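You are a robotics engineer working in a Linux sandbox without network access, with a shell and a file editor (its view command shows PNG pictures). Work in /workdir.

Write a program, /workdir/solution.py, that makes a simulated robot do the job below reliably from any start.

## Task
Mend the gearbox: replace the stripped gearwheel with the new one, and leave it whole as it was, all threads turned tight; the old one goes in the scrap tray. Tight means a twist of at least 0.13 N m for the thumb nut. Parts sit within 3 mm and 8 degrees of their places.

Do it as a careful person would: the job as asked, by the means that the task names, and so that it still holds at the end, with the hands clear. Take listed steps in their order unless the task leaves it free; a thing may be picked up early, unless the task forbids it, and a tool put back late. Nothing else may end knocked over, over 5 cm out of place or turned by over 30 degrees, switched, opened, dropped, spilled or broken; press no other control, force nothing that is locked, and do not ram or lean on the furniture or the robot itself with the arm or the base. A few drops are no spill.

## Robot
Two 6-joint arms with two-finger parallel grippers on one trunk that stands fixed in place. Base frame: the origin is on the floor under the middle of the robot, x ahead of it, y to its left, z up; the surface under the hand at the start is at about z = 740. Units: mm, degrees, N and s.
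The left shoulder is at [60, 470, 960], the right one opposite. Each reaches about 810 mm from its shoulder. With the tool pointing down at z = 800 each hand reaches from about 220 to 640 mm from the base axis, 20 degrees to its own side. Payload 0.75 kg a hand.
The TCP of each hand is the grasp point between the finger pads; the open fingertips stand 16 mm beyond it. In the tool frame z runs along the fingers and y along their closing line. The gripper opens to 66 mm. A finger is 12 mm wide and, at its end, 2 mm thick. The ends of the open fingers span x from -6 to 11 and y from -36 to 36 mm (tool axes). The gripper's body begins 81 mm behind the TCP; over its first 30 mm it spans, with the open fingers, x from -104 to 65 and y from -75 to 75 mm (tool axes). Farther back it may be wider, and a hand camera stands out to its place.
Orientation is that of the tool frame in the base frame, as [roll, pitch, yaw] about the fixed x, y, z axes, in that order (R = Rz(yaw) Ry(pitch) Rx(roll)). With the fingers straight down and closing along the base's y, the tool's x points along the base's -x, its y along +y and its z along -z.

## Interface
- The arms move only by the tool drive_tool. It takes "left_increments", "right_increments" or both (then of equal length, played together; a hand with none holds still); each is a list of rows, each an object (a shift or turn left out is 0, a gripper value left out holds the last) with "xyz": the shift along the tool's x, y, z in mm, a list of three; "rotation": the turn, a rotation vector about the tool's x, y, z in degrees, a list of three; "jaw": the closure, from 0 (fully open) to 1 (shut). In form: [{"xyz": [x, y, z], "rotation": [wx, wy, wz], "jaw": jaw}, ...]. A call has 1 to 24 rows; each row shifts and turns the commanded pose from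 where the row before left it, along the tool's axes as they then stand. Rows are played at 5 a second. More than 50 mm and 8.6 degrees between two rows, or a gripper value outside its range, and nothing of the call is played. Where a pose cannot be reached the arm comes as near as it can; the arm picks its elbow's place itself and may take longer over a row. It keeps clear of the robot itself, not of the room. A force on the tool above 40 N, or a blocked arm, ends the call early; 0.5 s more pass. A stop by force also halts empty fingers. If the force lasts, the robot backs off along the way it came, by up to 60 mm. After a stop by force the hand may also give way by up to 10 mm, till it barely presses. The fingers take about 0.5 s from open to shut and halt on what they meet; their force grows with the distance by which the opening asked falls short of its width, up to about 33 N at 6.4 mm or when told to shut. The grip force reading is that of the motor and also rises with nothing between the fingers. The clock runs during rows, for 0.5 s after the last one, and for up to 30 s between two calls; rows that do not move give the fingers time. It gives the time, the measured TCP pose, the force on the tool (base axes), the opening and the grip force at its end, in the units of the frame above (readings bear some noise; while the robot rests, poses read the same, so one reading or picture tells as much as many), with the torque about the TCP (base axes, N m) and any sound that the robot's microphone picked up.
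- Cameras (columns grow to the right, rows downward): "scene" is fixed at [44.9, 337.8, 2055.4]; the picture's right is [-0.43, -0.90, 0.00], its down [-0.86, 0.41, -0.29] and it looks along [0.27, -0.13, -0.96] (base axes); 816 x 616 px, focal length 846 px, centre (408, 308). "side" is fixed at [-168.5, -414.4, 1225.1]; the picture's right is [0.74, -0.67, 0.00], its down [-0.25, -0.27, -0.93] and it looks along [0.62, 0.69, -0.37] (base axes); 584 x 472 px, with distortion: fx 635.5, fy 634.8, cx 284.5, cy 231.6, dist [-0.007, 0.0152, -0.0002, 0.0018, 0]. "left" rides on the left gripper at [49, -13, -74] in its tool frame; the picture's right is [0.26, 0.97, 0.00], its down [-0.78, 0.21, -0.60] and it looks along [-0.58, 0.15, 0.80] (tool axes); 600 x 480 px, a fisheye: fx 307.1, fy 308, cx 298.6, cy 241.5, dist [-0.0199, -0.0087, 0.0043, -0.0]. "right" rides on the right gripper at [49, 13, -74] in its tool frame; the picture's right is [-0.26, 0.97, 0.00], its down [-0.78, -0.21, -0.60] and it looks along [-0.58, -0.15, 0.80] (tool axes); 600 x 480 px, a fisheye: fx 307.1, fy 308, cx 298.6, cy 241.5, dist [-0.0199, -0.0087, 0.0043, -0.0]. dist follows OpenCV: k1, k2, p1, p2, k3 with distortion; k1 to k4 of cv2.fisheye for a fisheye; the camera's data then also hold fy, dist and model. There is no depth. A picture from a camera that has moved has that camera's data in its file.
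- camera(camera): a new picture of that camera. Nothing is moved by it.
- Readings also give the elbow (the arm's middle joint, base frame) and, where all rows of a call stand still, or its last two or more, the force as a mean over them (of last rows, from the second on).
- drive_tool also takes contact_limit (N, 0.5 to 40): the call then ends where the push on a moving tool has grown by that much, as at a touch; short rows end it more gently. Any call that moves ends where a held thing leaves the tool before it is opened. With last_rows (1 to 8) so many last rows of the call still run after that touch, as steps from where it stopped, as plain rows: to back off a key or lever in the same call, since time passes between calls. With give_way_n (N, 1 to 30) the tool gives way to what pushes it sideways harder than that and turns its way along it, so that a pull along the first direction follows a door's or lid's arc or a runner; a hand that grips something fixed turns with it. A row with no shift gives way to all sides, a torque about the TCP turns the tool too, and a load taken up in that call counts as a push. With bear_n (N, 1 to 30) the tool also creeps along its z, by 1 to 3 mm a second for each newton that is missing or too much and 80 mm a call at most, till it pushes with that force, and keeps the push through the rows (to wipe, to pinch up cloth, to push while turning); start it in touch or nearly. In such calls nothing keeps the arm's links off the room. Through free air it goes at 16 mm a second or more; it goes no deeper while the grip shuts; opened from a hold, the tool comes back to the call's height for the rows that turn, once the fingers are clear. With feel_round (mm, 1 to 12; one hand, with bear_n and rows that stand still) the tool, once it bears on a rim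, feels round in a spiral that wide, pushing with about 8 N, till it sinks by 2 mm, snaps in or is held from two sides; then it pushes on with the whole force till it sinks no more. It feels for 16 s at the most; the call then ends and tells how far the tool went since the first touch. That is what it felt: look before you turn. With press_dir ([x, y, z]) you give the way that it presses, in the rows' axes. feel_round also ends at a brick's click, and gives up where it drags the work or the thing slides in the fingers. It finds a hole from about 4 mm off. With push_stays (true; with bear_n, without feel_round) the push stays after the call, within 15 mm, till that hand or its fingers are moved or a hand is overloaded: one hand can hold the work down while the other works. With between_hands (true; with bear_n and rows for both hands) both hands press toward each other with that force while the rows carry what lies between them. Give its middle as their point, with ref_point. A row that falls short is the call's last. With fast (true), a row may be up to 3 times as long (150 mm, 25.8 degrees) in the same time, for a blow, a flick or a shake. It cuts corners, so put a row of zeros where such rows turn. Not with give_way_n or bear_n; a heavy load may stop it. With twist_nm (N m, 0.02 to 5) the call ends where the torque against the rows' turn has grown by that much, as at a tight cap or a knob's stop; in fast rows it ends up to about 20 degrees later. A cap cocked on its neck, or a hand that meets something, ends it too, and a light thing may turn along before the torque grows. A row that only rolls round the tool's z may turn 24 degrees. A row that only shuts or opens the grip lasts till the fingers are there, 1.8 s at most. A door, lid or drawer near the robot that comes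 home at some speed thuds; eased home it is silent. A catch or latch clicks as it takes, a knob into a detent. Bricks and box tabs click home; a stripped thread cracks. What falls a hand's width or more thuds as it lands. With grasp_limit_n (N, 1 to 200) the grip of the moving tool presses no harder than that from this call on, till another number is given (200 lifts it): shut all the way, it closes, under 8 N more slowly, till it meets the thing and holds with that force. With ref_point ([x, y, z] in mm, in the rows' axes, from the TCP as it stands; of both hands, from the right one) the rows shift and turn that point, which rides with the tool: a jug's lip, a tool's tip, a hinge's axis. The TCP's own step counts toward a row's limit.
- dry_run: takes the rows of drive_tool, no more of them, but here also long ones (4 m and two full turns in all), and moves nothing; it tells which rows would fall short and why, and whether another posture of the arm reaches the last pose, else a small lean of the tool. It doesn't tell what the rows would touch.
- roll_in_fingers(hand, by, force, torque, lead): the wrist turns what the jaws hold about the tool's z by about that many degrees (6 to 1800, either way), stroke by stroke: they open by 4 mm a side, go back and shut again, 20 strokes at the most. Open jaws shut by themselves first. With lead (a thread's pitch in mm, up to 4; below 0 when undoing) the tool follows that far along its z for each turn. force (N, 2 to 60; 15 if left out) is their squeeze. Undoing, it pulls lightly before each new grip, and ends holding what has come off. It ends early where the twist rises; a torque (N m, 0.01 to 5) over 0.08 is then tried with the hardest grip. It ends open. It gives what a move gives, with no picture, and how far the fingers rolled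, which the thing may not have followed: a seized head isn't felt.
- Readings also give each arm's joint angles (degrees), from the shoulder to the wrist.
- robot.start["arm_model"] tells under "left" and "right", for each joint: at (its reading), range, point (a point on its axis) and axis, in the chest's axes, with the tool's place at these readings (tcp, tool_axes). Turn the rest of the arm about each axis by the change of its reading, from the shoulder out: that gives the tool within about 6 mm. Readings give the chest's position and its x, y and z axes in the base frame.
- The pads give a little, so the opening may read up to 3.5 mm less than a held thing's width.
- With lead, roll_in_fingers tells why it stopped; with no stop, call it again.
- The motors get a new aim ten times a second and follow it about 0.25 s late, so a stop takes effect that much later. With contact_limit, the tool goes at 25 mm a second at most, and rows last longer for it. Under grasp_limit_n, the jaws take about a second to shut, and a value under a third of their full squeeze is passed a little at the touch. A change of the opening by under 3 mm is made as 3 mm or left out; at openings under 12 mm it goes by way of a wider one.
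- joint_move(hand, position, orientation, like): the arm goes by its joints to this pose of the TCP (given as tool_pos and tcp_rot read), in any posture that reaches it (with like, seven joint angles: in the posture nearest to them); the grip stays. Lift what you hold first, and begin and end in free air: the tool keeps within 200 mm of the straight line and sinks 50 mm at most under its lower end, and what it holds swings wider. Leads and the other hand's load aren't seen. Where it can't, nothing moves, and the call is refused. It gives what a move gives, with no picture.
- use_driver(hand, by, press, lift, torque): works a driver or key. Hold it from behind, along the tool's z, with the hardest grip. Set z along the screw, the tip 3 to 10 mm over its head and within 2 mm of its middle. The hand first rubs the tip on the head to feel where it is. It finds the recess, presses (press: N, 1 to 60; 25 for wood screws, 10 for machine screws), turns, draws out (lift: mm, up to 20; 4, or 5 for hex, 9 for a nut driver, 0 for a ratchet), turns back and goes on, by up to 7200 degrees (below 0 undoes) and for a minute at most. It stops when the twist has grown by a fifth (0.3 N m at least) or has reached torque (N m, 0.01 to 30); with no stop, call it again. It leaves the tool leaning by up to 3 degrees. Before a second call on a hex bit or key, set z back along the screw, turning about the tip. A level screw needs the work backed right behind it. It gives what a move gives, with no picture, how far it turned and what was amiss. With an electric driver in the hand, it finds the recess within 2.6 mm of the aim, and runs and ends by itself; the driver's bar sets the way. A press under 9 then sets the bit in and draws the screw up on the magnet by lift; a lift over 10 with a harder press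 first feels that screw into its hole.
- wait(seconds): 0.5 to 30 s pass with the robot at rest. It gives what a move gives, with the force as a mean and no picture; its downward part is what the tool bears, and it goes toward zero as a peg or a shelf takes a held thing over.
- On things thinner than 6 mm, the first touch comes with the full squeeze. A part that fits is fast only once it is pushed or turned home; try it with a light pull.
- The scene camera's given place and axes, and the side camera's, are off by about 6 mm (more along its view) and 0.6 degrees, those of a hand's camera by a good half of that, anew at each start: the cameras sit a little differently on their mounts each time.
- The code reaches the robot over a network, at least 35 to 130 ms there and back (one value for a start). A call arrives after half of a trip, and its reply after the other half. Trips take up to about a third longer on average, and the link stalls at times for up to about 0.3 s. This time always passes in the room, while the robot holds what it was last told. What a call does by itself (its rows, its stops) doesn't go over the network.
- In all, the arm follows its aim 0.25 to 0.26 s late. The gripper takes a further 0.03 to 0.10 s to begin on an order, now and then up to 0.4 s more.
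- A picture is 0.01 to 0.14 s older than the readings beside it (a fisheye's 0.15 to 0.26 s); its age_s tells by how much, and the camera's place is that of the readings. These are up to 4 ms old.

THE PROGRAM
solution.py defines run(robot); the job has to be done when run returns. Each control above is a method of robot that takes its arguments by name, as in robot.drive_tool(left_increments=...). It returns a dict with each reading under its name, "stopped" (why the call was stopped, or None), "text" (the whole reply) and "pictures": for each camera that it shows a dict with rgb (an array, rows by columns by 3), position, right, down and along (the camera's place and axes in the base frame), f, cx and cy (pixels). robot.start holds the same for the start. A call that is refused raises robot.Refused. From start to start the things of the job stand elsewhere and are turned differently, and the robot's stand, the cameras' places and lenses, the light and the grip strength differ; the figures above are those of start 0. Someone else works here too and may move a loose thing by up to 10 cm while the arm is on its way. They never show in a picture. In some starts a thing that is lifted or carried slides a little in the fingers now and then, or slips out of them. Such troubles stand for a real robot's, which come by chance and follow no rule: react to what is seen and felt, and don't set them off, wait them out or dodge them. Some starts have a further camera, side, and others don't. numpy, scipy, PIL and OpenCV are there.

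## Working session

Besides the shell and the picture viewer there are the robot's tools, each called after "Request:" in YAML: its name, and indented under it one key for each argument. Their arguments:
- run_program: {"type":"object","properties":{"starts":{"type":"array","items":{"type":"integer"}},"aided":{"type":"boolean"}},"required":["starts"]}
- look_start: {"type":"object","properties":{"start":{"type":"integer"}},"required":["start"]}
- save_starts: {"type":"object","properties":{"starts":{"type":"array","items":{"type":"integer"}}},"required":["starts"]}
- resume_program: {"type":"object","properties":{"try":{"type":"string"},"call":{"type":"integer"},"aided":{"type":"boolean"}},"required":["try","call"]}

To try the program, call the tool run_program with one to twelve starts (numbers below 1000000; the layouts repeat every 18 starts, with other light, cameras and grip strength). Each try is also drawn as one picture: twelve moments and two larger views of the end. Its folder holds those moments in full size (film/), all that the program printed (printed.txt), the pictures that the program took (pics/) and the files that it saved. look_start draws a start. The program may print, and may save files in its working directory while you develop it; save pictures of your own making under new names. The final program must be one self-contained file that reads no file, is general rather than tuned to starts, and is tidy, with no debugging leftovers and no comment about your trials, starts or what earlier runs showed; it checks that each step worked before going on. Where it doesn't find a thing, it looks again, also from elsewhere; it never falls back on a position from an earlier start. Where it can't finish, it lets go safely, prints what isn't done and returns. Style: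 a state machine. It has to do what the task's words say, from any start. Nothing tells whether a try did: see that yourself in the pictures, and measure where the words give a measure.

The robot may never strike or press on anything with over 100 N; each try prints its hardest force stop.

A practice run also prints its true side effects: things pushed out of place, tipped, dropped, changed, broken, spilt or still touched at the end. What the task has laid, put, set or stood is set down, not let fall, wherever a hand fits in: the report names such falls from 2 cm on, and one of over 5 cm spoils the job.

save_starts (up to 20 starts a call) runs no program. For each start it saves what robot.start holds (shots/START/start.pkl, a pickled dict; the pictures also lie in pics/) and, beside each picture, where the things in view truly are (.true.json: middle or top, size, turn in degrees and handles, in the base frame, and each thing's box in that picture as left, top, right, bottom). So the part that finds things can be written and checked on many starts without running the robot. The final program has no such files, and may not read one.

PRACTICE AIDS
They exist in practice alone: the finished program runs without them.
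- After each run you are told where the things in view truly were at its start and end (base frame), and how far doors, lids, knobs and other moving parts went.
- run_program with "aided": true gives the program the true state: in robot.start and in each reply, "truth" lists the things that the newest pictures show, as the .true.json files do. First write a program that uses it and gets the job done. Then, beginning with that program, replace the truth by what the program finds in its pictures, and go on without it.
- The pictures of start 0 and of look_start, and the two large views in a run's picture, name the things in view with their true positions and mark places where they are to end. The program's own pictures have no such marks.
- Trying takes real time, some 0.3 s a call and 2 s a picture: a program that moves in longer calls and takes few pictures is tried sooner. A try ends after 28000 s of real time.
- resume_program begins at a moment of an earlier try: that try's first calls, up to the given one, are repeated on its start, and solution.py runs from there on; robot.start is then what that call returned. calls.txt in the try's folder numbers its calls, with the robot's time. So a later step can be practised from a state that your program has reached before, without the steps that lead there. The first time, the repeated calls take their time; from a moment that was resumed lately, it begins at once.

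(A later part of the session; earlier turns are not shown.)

Request:
run_program:
  starts: [211,212,213,214,215,216,217,218,219,220,221,222]

```text
start 211: the program ran to its end; ended at 1222 s after 736 calls; force stops 0; side effects: none; picture: runs/077_start211/film.png
truly, at the start (base frame, mm): gearbox bed middle [386.0, -8.0, 799.0], turned -121.0 degrees; idler gear middle [395.0, 7.0, 809.0], turned -121.0 degrees; gearwheel middle [422.0, 205.0, 757.0], turned 141.0 degrees; bearing bar middle [386.0, -8.0, 831.0], turned -121.0 degrees; thumb nut middle [418.0, 46.0, 843.0], turned -121.0 degrees; thumb nut middle [354.0, -61.0, 843.0], turned -121.0 degrees; stripped gearwheel middle [377.0, -22.0, 817.0], turned -121.0 degrees; scrap top [395.0, -168.0, 753.0], turned 6.0 degrees; scrap tray middle [395.0, -168.0, 760.0], turned 6.0 degrees; gearbox work board middle [421.0, -19.0, 744.0], turned -91.0 degrees; gearbox leaflet middle [684.0, 8.0, 873.0], turned -83.0 degrees; blue club t-shirt middle [464.0, -465.0, 775.0], its own corners (two of the hem, then the upper outer ends) [[488.0, -525.0, 741.0], [441.0, -474.0, 741.0], [475.0, -359.0, 741.0], [503.0, -440.0, 741.0]], the middle of its top edge [486.0, -449.0, 817.0], 17% lying open
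truly, at the end (base frame, mm): gearbox bed middle [385.0, 1.0, 799.0], turned -121.0 degrees; idler gear middle [393.0, 16.0, 809.0], turned -120.0 degrees; gearwheel middle [376.0, -13.0, 817.0], turned -13.0 degrees; bearing bar middle [385.0, 1.0, 831.0], turned -121.0 degrees; thumb nut middle [417.0, 54.0, 843.0], turned 100.0 degrees; thumb nut middle [353.0, -52.0, 843.0], turned 75.0 degrees; stripped gearwheel middle [394.0, -165.0, 761.0], turned -147.0 degrees; scrap top [395.0, -168.0, 753.0], turned 6.0 degrees; blue club t-shirt middle [464.0, -465.0, 775.0], its own corners (two of the hem, then the upper outer ends) [[488.0, -525.0, 741.0], [441.0, -474.0, 741.0], [475.0, -359.0, 741.0], [503.0, -440.0, 741.0]], the middle of its top edge [486.0, -449.0, 817.0], 17% lying open; scrap tray middle [395.0, -168.0, 760.0], turned 6.0 degrees; tape measure middle [650.0, 554.0, 773.0], turned -115.0 degrees
While fitting the new gearwheel: the left arm was stopped: stopped in row 6 (left hand): the held thing left the tool; the commanded pose is now the measured one.
The gearbox is mended, its nuts tightened to 0.21 and 0.26 N m; the stripped gearwheel is in the scrap tray.

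start 212: the program ran to its end; ended at 1041 s after 613 calls; force stops 0; side effects: none; picture: runs/077_start212/film.png
truly, at the start (base frame, mm): gearbox bed middle [368.0, 118.0, 799.0], turned -82.0 degrees; idler gear middle [366.0, 135.0, 809.0], turned -82.0 degrees; gearwheel middle [478.0, 288.0, 757.0], turned 34.0 degrees; bearing bar middle [368.0, 118.0, 831.0], turned -82.0 degrees; thumb nut middle [360.0, 180.0, 843.0], turned -82.0 degrees; thumb nut middle [376.0, 57.0, 843.0], turned -82.0 degrees; stripped gearwheel middle [370.0, 102.0, 817.0], turned -82.0 degrees; scrap top [500.0, -20.0, 753.0], turned -113.0 degrees; gearbox work board middle [416.0, 57.0, 744.0], turned -88.0 degrees; scrap tray middle [500.0, -20.0, 760.0], turned -113.0 degrees
truly, at the end (base frame, mm): gearbox bed middle [357.0, 118.0, 799.0], turned -83.0 degrees; idler gear middle [355.0, 135.0, 809.0], turned -84.0 degrees; gearwheel middle [359.0, 101.0, 817.0], turned 49.0 degrees; bearing bar middle [357.0, 118.0, 831.0], turned -83.0 degrees; thumb nut middle [350.0, 179.0, 843.0], turned 131.0 degrees; thumb nut middle [364.0, 56.0, 843.0], turned -167.0 degrees; stripped gearwheel middle [492.0, -30.0, 761.0], turned -141.0 degrees; scrap top [501.0, -22.0, 753.0], turned -113.0 degrees; blue club t-shirt middle [564.0, -465.0, 775.0], its own corners (two of the hem, then the upper outer ends) [[589.0, -524.0, 741.0], [541.0, -474.0, 741.0], [575.0, -359.0, 741.0], [603.0, -440.0, 741.0]], the middle of its top edge [586.0, -449.0, 817.0], 17% lying open
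While taking the bearing bar off: the left arm was stopped: stopped in row 13 (left hand): the held thing left the tool; the commanded pose is now the measured one.
While taking the bearing bar off: the left arm was stopped: stopped in row 5 (left hand): the held thing left the tool; the commanded pose is now the measured one.
While taking the bearing bar off: the bearing bar is not where it was.
The gearbox is mended, its nuts tightened to 0.26 and 0.26 N m; the stripped gearwheel is in the scrap tray.

start 213: the program ran to its end; ended at 1176 s after 687 calls; force stops 0; side effects: none; picture: runs/077_start213/film.png
truly, at the start (base frame, mm): gearbox bed middle [348.0, 41.0, 799.0], turned -87.0 degrees; idler gear middle [347.0, 58.0, 809.0], turned -87.0 degrees; gearwheel middle [456.0, 52.0, 757.0], turned -11.0 degrees; bearing bar middle [348.0, 41.0, 831.0], turned -87.0 degrees; thumb nut middle [345.0, 102.0, 843.0], turned -87.0 degrees; thumb nut middle [351.0, -21.0, 843.0], turned -87.0 degrees; stripped gearwheel middle [349.0, 24.0, 817.0], turned -87.0 degrees; scrap top [373.0, -165.0, 753.0], turned -99.0 degrees; scrap tray middle [373.0, -165.0, 760.0], turned -99.0 degrees; gearbox work board middle [360.0, 7.0, 744.0], turned -99.0 degrees; gearbox leaflet middle [666.0, 25.0, 873.0], turned -99.0 degrees; blue club t-shirt middle [464.0, -465.0, 775.0], its own corners (two of the hem, then the upper outer ends) [[489.0, -525.0, 741.0], [441.0, -474.0, 741.0], [475.0, -359.0, 741.0], [503.0, -440.0, 741.0]], the middle of its top edge [486.0, -449.0, 817.0], 17% lying open
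truly, at the end (base frame, mm): gearbox bed middle [345.0, 43.0, 799.0], turned -87.0 degrees; idler gear middle [345.0, 60.0, 809.0], turned -87.0 degrees; gearwheel middle [346.0, 26.0, 817.0], turned -89.0 degrees; bearing bar middle [345.0, 44.0, 831.0], turned -87.0 degrees; thumb nut middle [342.0, 105.0, 843.0], turned 150.0 degrees; thumb nut middle [349.0, -19.0, 843.0], turned 155.0 degrees; stripped gearwheel middle [377.0, -166.0, 761.0], turned -93.0 degrees; scrap top [374.0, -166.0, 753.0], turned -99.0 degrees; blue club t-shirt middle [464.0, -465.0, 775.0], its own corners (two of the hem, then the upper outer ends) [[489.0, -525.0, 741.0], [441.0, -474.0, 741.0], [475.0, -359.0, 741.0], [503.0, -440.0, 741.0]], the middle of its top edge [486.0, -449.0, 817.0], 17% lying open; scrap tray middle [374.0, -166.0, 760.0], turned -99.0 degrees; tape measure middle [650.0, 554.0, 773.0], turned -115.0 degrees
While drawing the gearbox within reach: the new gearwheel is not where it was.
While fitting the new gearwheel: the left arm does not find the new gearwheel within its reach.
The gearbox is mended, its nuts tightened to 0.24 and 0.25 N m; the stripped gearwheel is in the scrap tray.

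start 214: the program ran to its end; ended at 955 s after 601 calls; force stops 0; side effects: none; picture: runs/077_start214/film.png
truly, at the start (base frame, mm): gearbox bed middle [355.0, 87.0, 799.0], turned -70.0 degrees; idler gear middle [349.0, 103.0, 809.0], turned -70.0 degrees; gearwheel middle [410.0, 245.0, 757.0], turned 40.0 degrees; bearing bar middle [355.0, 87.0, 831.0], turned -70.0 degrees; thumb nut middle [334.0, 146.0, 843.0], turned -70.0 degrees; thumb nut middle [376.0, 29.0, 843.0], turned -70.0 degrees; stripped gearwheel middle [361.0, 71.0, 817.0], turned -70.0 degrees; scrap top [349.0, -108.0, 753.0], turned -14.0 degrees; scrap tray middle [349.0, -108.0, 760.0], turned -14.0 degrees; gearbox work board middle [325.0, 53.0, 744.0], turned -87.0 degrees
truly, at the end (base frame, mm): gearbox bed middle [344.0, 93.0, 799.0], turned -78.0 degrees; idler gear middle [340.0, 110.0, 809.0], turned -78.0 degrees; gearwheel middle [347.0, 76.0, 817.0], turned 152.0 degrees; bearing bar middle [344.0, 94.0, 831.0], turned -78.0 degrees; thumb nut middle [331.0, 154.0, 843.0], turned -133.0 degrees; thumb nut middle [356.0, 32.0, 843.0], turned -153.0 degrees; stripped gearwheel middle [342.0, -99.0, 761.0], turned -79.0 degrees; scrap top [349.0, -108.0, 753.0], turned -14.0 degrees; blue club t-shirt middle [464.0, -415.0, 775.0], its own corners (two of the hem, then the upper outer ends) [[488.0, -475.0, 741.0], [441.0, -424.0, 741.0], [475.0, -309.0, 741.0], [503.0, -390.0, 741.0]], the middle of its top edge [486.0, -399.0, 817.0], 17% lying open; tape measure middle [650.0, 604.0, 773.0], turned -115.0 degrees; scrap tray middle [349.0, -108.0, 760.0], turned -14.0 degrees
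While fitting the bearing bar: the bearing bar is not where it was.
The gearbox is mended, its nuts tightened to 0.29 and 0.25 N m; the stripped gearwheel is in the scrap tray.

start 215: the program ran to its end; ended at 1113 s after 741 calls; force stops 0; side effects: none; picture: runs/077_start215/film.png
truly, at the start (base frame, mm): gearbox bed middle [326.0, 200.0, 799.0], turned -86.0 degrees; idler gear middle [325.0, 217.0, 809.0], turned -86.0 degrees; gearwheel middle [436.0, 254.0, 757.0], turned -82.0 degrees; bearing bar middle [326.0, 200.0, 831.0], turned -86.0 degrees; thumb nut middle [322.0, 262.0, 843.0], turned -86.0 degrees; thumb nut middle [330.0, 138.0, 843.0], turned -86.0 degrees; stripped gearwheel middle [327.0, 183.0, 817.0], turned -86.0 degrees; scrap top [457.0, -46.0, 753.0], turned -12.0 degrees; gearbox work board middle [395.0, 67.0, 744.0], turned -88.0 degrees; scrap tray middle [457.0, -46.0, 760.0], turned -12.0 degrees; tape measure middle [650.0, 554.0, 773.0], turned -115.0 degrees; gearbox leaflet middle [684.0, 144.0, 873.0], turned -101.0 degrees
truly, at the end (base frame, mm): gearbox bed middle [318.0, 202.0, 799.0], turned -90.0 degrees; idler gear middle [318.0, 219.0, 809.0], turned -90.0 degrees; gearwheel middle [318.0, 185.0, 817.0], turned -87.0 degrees; bearing bar middle [318.0, 202.0, 831.0], turned -91.0 degrees; thumb nut middle [319.0, 264.0, 843.0], turned 54.0 degrees; thumb nut middle [318.0, 140.0, 843.0], turned 138.0 degrees; stripped gearwheel middle [452.0, -39.0, 761.0], turned -64.0 degrees; scrap top [457.0, -46.0, 753.0], turned -12.0 degrees; blue club t-shirt middle [464.0, -465.0, 775.0], its own corners (two of the hem, then the upper outer ends) [[488.0, -525.0, 741.0],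 [441.0, -474.0, 741.0], [475.0, -359.0, 741.0], [503.0, -440.0, 741.0]], the middle of its top edge [486.0, -449.0, 817.0], 17% lying open; tape measure middle [650.0, 554.0, 773.0], turned -115.0 degrees
While screwing the thumb nuts tight: the left thumb nut does not get tight.
The gearbox is mended, its nuts tightened to 0.25 and 0.24 N m; the stripped gearwheel is in the scrap tray.

start 216: the program ran to its end; ended at 924 s after 559 calls; force stops 0; side effects: none; picture: runs/077_start216/film.png
truly, at the start (base frame, mm): gearbox bed middle [357.0, 122.0, 799.0], turned -65.0 degrees; idler gear middle [350.0, 137.0, 809.0], turned -65.0 degrees; gearwheel middle [414.0, 327.0, 757.0], turned 135.0 degrees; bearing bar middle [357.0, 122.0, 831.0], turned -65.0 degrees; thumb nut middle [330.0, 178.0, 843.0], turned -65.0 degrees; thumb nut middle [383.0, 66.0, 843.0], turned -65.0 degrees; stripped gearwheel middle [364.0, 106.0, 817.0], turned -65.0 degrees; scrap top [445.0, -42.0, 753.0], turned 149.0 degrees; scrap tray middle [445.0, -42.0, 760.0], turned 149.0 degrees; gearbox work board middle [388.0, 107.0, 744.0], turned -81.0 degrees
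truly, at the end (base frame, mm): gearbox bed middle [347.0, 125.0, 799.0], turned -71.0 degrees; idler gear middle [342.0, 141.0, 809.0], turned -71.0 degrees; gearwheel middle [353.0, 109.0, 817.0], turned 146.0 degrees; bearing bar middle [347.0, 125.0, 831.0], turned -71.0 degrees; thumb nut middle [327.0, 184.0, 843.0], turned -155.0 degrees; thumb nut middle [367.0, 66.0, 843.0], turned 36.0 degrees; stripped gearwheel middle [438.0, -33.0, 761.0], turned -70.0 degrees; scrap top [445.0, -42.0, 753.0], turned 149.0 degrees; blue club t-shirt middle [514.0, -415.0, 775.0], its own corners (two of the hem, then the upper outer ends) [[538.0, -475.0, 741.0], [491.0, -424.0, 741.0], [525.0, -309.0, 741.0], [553.0, -390.0, 741.0]], the middle of its top edge [536.0, -399.0, 817.0], 17% lying open; gearbox work board middle [388.0, 107.0, 744.0], turned -81.0 degrees
While fitting the bearing bar: the bearing bar is not where it was.
The gearbox is mended, its nuts tightened to 0.24 and 0.23 N m; the stripped gearwheel is in the scrap tray.

start 217: the program ran to its end; ended at 989 s after 589 calls; force stops 0; side effects: none; picture: runs/077_start217/film.png
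truly, at the start (base frame, mm): gearbox bed middle [343.0, 23.0, 799.0], turned -62.0 degrees; idler gear middle [335.0, 38.0, 809.0], turned -62.0 degrees; gearwheel middle [495.0, 170.0, 753.0], turned -170.0 degrees; bearing bar middle [343.0, 23.0, 831.0], turned -62.0 degrees; thumb nut middle [314.0, 78.0, 843.0], turned -62.0 degrees; thumb nut middle [372.0, -32.0, 843.0], turned -62.0 degrees; stripped gearwheel middle [351.0, 8.0, 817.0], turned -62.0 degrees; scrap top [419.0, -137.0, 753.0], turned -113.0 degrees; scrap tray middle [419.0, -137.0, 760.0], turned -113.0 degrees; gearbox work board middle [389.0, 4.0, 744.0], turned -78.0 degrees
truly, at the end (base frame, mm): gearbox bed middle [342.0, 25.0, 799.0], turned -62.0 degrees; idler gear middle [334.0, 40.0, 809.0], turned -62.0 degrees; gearwheel middle [350.0, 10.0, 817.0], turned -59.0 degrees; bearing bar middle [342.0, 25.0, 831.0], turned -62.0 degrees; thumb nut middle [313.0, 80.0, 843.0], turned -113.0 degrees; thumb nut middle [372.0, -30.0, 843.0], turned -122.0 degrees; stripped gearwheel middle [419.0, -137.0, 761.0], turned -126.0 degrees; scrap top [419.0, -138.0, 753.0], turned -113.0 degrees; blue club t-shirt middle [514.0, -465.0, 775.0], its own corners (two of the hem, then the upper outer ends) [[539.0, -524.0, 741.0], [491.0, -474.0, 741.0], [525.0, -359.0, 741.0], [553.0, -440.0, 741.0]], the middle of its top edge [536.0, -449.0, 817.0], 17% lying open; scrap tray middle [419.0, -138.0, 760.0], turned -113.0 degrees
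The gearbox is mended, its nuts tightened to 0.24 and 0.26 N m; the stripped gearwheel is in the scrap tray.

start 218: the program ran to its end; ended at 961 s after 587 calls; force stops 0; side effects: none; picture: runs/077_start218/film.png
truly, at the start (base frame, mm): gearbox bed middle [351.0, 24.0, 799.0], turned -75.0 degrees; idler gear middle [346.0, 41.0, 809.0], turned -75.0 degrees; gearwheel middle [490.0, 141.0, 757.0], turned -158.0 degrees; bearing bar middle [351.0, 24.0, 831.0], turned -75.0 degrees; thumb nut middle [334.0, 84.0, 843.0], turned -75.0 degrees; thumb nut middle [367.0, -35.0, 843.0], turned -75.0 degrees; stripped gearwheel middle [355.0, 8.0, 817.0], turned -75.0 degrees; scrap top [417.0, -156.0, 753.0], turned -91.0 degrees; scrap tray middle [417.0, -156.0, 760.0], turned -91.0 degrees; gearbox work board middle [381.0, 13.0, 744.0], turned -91.0 degrees; gearbox leaflet middle [665.0, 92.0, 873.0], turned -95.0 degrees; blue club t-shirt middle [464.0, -465.0, 775.0], its own corners (two of the hem, then the upper outer ends) [[488.0, -525.0, 741.0], [441.0, -474.0, 741.0], [475.0, -359.0, 741.0], [503.0, -440.0, 741.0]], the middle of its top edge [486.0, -449.0, 817.0], 17% lying open
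truly, at the end (base frame, mm): gearbox bed middle [350.0, 28.0, 799.0], turned -74.0 degrees; idler gear middle [345.0, 45.0, 809.0], turned -74.0 degrees; gearwheel middle [354.0, 12.0, 817.0], turned -128.0 degrees; bearing bar middle [350.0, 28.0, 831.0], turned -74.0 degrees; thumb nut middle [333.0, 88.0, 843.0], turned 148.0 degrees; thumb nut middle [366.0, -32.0, 843.0], turned -149.0 degrees; stripped gearwheel middle [415.0, -156.0, 761.0], turned -121.0 degrees; scrap top [417.0, -156.0, 753.0], turned -92.0 degrees; blue club t-shirt middle [464.0, -465.0, 775.0], its own corners (two of the hem, then the upper outer ends) [[488.0, -525.0, 741.0], [441.0, -474.0, 741.0], [475.0, -359.0, 741.0], [503.0, -440.0, 741.0]], the middle of its top edge [486.0, -449.0, 817.0], 17% lying open; scrap tray middle [417.0, -156.0, 760.0], turned -92.0 degrees; tape measure middle [650.0, 554.0, 773.0], turned -115.0 degrees
The gearbox is mended, its nuts tightened to 0.25 and 0.25 N m; the stripped gearwheel is in the scrap tray.

start 219: the program ran to its end; ended at 1129 s after 708 calls; force stops 0; side effects: none; picture: runs/077_start219/film.png
truly, at the start (base frame, mm): gearbox bed middle [337.0, 59.0, 799.0], turned -82.0 degrees; idler gear middle [335.0, 75.0, 809.0], turned -82.0 degrees; gearwheel middle [460.0, 145.0, 757.0], turned 149.0 degrees; bearing bar middle [337.0, 59.0, 831.0], turned -82.0 degrees; thumb nut middle [329.0, 120.0, 843.0], turned -82.0 degrees; thumb nut middle [346.0, -3.0, 843.0], turned -82.0 degrees; stripped gearwheel middle [340.0, 42.0, 817.0], turned -82.0 degrees; scrap top [417.0, -158.0, 753.0], turned 156.0 degrees; scrap tray middle [417.0, -158.0, 760.0], turned 156.0 degrees; gearbox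 work board middle [391.0, -10.0, 744.0], turned -82.0 degrees; gearbox leaflet middle [702.0, 39.0, 873.0], turned -95.0 degrees; blue club t-shirt middle [464.0, -465.0, 775.0], its own corners (two of the hem, then the upper outer ends) [[489.0, -525.0, 741.0], [441.0, -474.0, 741.0], [475.0, -359.0, 741.0], [503.0, -440.0, 741.0]], the middle of its top edge [486.0, -449.0, 817.0], 17% lying open
truly, at the end (base frame, mm): gearbox bed middle [335.0, 60.0, 799.0], turned -82.0 degrees; idler gear middle [333.0, 77.0, 809.0], turned -83.0 degrees; gearwheel middle [338.0, 43.0, 817.0], turned 160.0 degrees; bearing bar middle [336.0, 61.0, 831.0], turned -82.0 degrees; thumb nut middle [327.0, 122.0, 843.0], turned -139.0 degrees; thumb nut middle [344.0, -1.0, 843.0], turned -82.0 degrees; stripped gearwheel middle [419.0, -161.0, 761.0], turned -119.0 degrees; scrap top [418.0, -158.0, 753.0], turned 156.0 degrees; blue club t-shirt middle [464.0, -465.0, 775.0], its own corners (two of the hem, then the upper outer ends) [[489.0, -525.0, 741.0], [441.0, -474.0, 741.0], [475.0, -359.0, 741.0], [503.0, -440.0, 741.0]], the middle of its top edge [486.0, -449.0, 817.0], 17% lying open; scrap tray middle [418.0, -158.0, 760.0], turned 156.0 degrees; tape measure middle [650.0, 554.0, 773.0], turned -115.0 degrees
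While fitting the bearing bar: the bearing bar sticks above its seat.
While screwing the thumb nuts tight: the left thumb nut is not where it was.
The gearbox is mended, its nuts tightened to 0.23 and 0.24 N m; the stripped gearwheel is in the scrap tray.

start 220: the program ran to its end; ended at 1174 s after 777 calls; force stops 0; side effects: none; picture: runs/077_start220/film.png
truly, at the start (base frame, mm): gearbox bed middle [390.0, 69.0, 799.0], turned -71.0 degrees; idler gear middle [385.0, 85.0, 809.0], turned -71.0 degrees; gearwheel middle [512.0, 254.0, 757.0], turned -129.0 degrees; bearing bar middle [390.0, 69.0, 831.0], turned -71.0 degrees; thumb nut middle [371.0, 128.0, 843.0], turned -71.0 degrees; thumb nut middle [410.0, 10.0, 843.0], turned -71.0 degrees; stripped gearwheel middle [396.0, 53.0, 817.0], turned -71.0 degrees; scrap top [479.0, -106.0, 753.0], turned -83.0 degrees; scrap tray middle [479.0, -106.0, 760.0], turned -83.0 degrees; gearbox work board middle [419.0, 56.0, 744.0], turned -83.0 degrees
truly, at the end (base frame, mm): gearbox bed middle [388.0, 71.0, 799.0], turned -71.0 degrees; idler gear middle [383.0, 87.0, 809.0], turned -71.0 degrees; gearwheel middle [394.0, 55.0, 817.0], turned -106.0 degrees; bearing bar middle [388.0, 72.0, 831.0], turned -71.0 degrees; thumb nut middle [368.0, 130.0, 843.0], turned -64.0 degrees; thumb nut middle [408.0, 13.0, 843.0], turned -146.0 degrees; stripped gearwheel middle [476.0, -102.0, 761.0], turned -123.0 degrees; scrap top [480.0, -104.0, 753.0], turned -83.0 degrees; blue club t-shirt middle [564.0, -465.0, 775.0], its own corners (two of the hem, then the upper outer ends) [[588.0, -525.0, 741.0], [541.0, -474.0, 741.0], [575.0, -359.0, 741.0], [603.0, -440.0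, 741.0]], the middle of its top edge [586.0, -449.0, 817.0], 17% lying open
While screwing the thumb nuts tight: the gearbox is not where it was.
The gearbox is mended, its nuts tightened to 0.23 and 0.25 N m; the stripped gearwheel is in the scrap tray.

start 221: the program ran to its end; ended at 1134 s after 714 calls; force stops 0; side effects: none; picture: runs/077_start221/film.png
truly, at the start (base frame, mm): gearbox bed middle [422.0, 57.0, 799.0], turned -128.0 degrees; idler gear middle [433.0, 71.0, 809.0], turned -128.0 degrees; gearwheel middle [489.0, 255.0, 757.0], turned -156.0 degrees; bearing bar middle [422.0, 57.0, 831.0], turned -128.0 degrees; thumb nut middle [460.0, 107.0, 843.0], turned -128.0 degrees; thumb nut middle [385.0, 8.0, 843.0], turned -128.0 degrees; stripped gearwheel middle [412.0, 44.0, 817.0], turned -128.0 degrees; scrap top [472.0, -118.0, 753.0], turned -108.0 degrees; scrap tray middle [472.0, -118.0, 760.0], turned -108.0 degrees; gearbox work board middle [402.0, 26.0, 744.0], turned -90.0 degrees; gearbox leaflet middle [653.0, 168.0, 873.0], turned -90.0 degrees
truly, at the end (base frame, mm): gearbox bed middle [417.0, 61.0, 799.0], turned -127.0 degrees; idler gear middle [427.0, 75.0, 809.0], turned -128.0 degrees; gearwheel middle [407.0, 48.0, 817.0], turned -103.0 degrees; bearing bar middle [417.0, 61.0, 831.0], turned -128.0 degrees; thumb nut middle [455.0, 110.0, 843.0], turned 36.0 degrees; thumb nut middle [379.0, 12.0, 843.0], turned 163.0 degrees; stripped gearwheel middle [472.0, -116.0, 761.0], turned 172.0 degrees; scrap top [472.0, -119.0, 753.0], turned -108.0 degrees; blue club t-shirt middle [464.0, -465.0, 775.0], its own corners (two of the hem, then the upper outer ends) [[488.0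, -525.0, 741.0], [441.0, -474.0, 741.0], [475.0, -359.0, 741.0], [503.0, -440.0, 741.0]], the middle of its top edge [486.0, -449.0, 817.0], 17% lying open
The gearbox is mended, its nuts tightened to 0.22 and 0.23 N m; the stripped gearwheel is in the scrap tray.

start 222: the program ran to its end; ended at 1223 s after 745 calls; force stops 0; side effects: none; picture: runs/077_start222/film.png
truly, at the start (base frame, mm): gearbox bed middle [466.0, 35.0, 799.0], turned -96.0 degrees; idler gear middle [467.0, 52.0, 809.0], turned -96.0 degrees; gearwheel middle [356.0, 112.0, 757.0], turned -20.0 degrees; bearing bar middle [466.0, 35.0, 831.0], turned -96.0 degrees; thumb nut middle [472.0, 97.0, 843.0], turned -96.0 degrees; thumb nut middle [459.0, -26.0, 843.0], turned -96.0 degrees; stripped gearwheel middle [464.0, 18.0, 817.0], turned -96.0 degrees; scrap top [442.0, -119.0, 753.0], turned -114.0 degrees; gearbox work board middle [426.0, 32.0, 744.0], turned -98.0 degrees; scrap tray middle [442.0, -119.0, 760.0], turned -114.0 degrees
truly, at the end (base frame, mm): gearbox bed middle [463.0, 40.0, 799.0], turned -96.0 degrees; idler gear middle [465.0, 57.0, 809.0], turned -96.0 degrees; gearwheel middle [461.0, 23.0, 817.0], turned -32.0 degrees; bearing bar middle [463.0, 40.0, 831.0], turned -96.0 degrees; thumb nut middle [469.0, 101.0, 843.0], turned -84.0 degrees; thumb nut middle [457.0, -22.0, 843.0], turned 136.0 degrees; stripped gearwheel middle [440.0, -121.0, 761.0], turned -143.0 degrees; scrap top [443.0, -120.0, 753.0], turned -114.0 degrees; blue club t-shirt middle [564.0, -465.0, 775.0], its own corners (two of the hem, then the upper outer ends) [[588.0, -525.0, 741.0], [541.0, -474.0, 741.0], [575.0, -359.0, 741.0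], [603.0, -440.0, 741.0]], the middle of its top edge [586.0, -449.0, 817.0], 17% lying open; scrap tray middle [443.0, -120.0, 760.0], turned -114.0 degrees
While fitting the bearing bar: the left arm was stopped: stopped in row 5 (left hand): the held thing left the tool; the commanded pose is now the measured one.
While fitting the bearing bar: the bearing bar stood on a narrow side.
While fitting the bearing bar: the left arm was stopped: stopped in row 7 (left hand): the held thing left the tool; the commanded pose is now the measured one.
The gearbox is mended, its nuts tightened to 0.25 and 0.23 N m; the stripped gearwheel is in the scrap tray.
```

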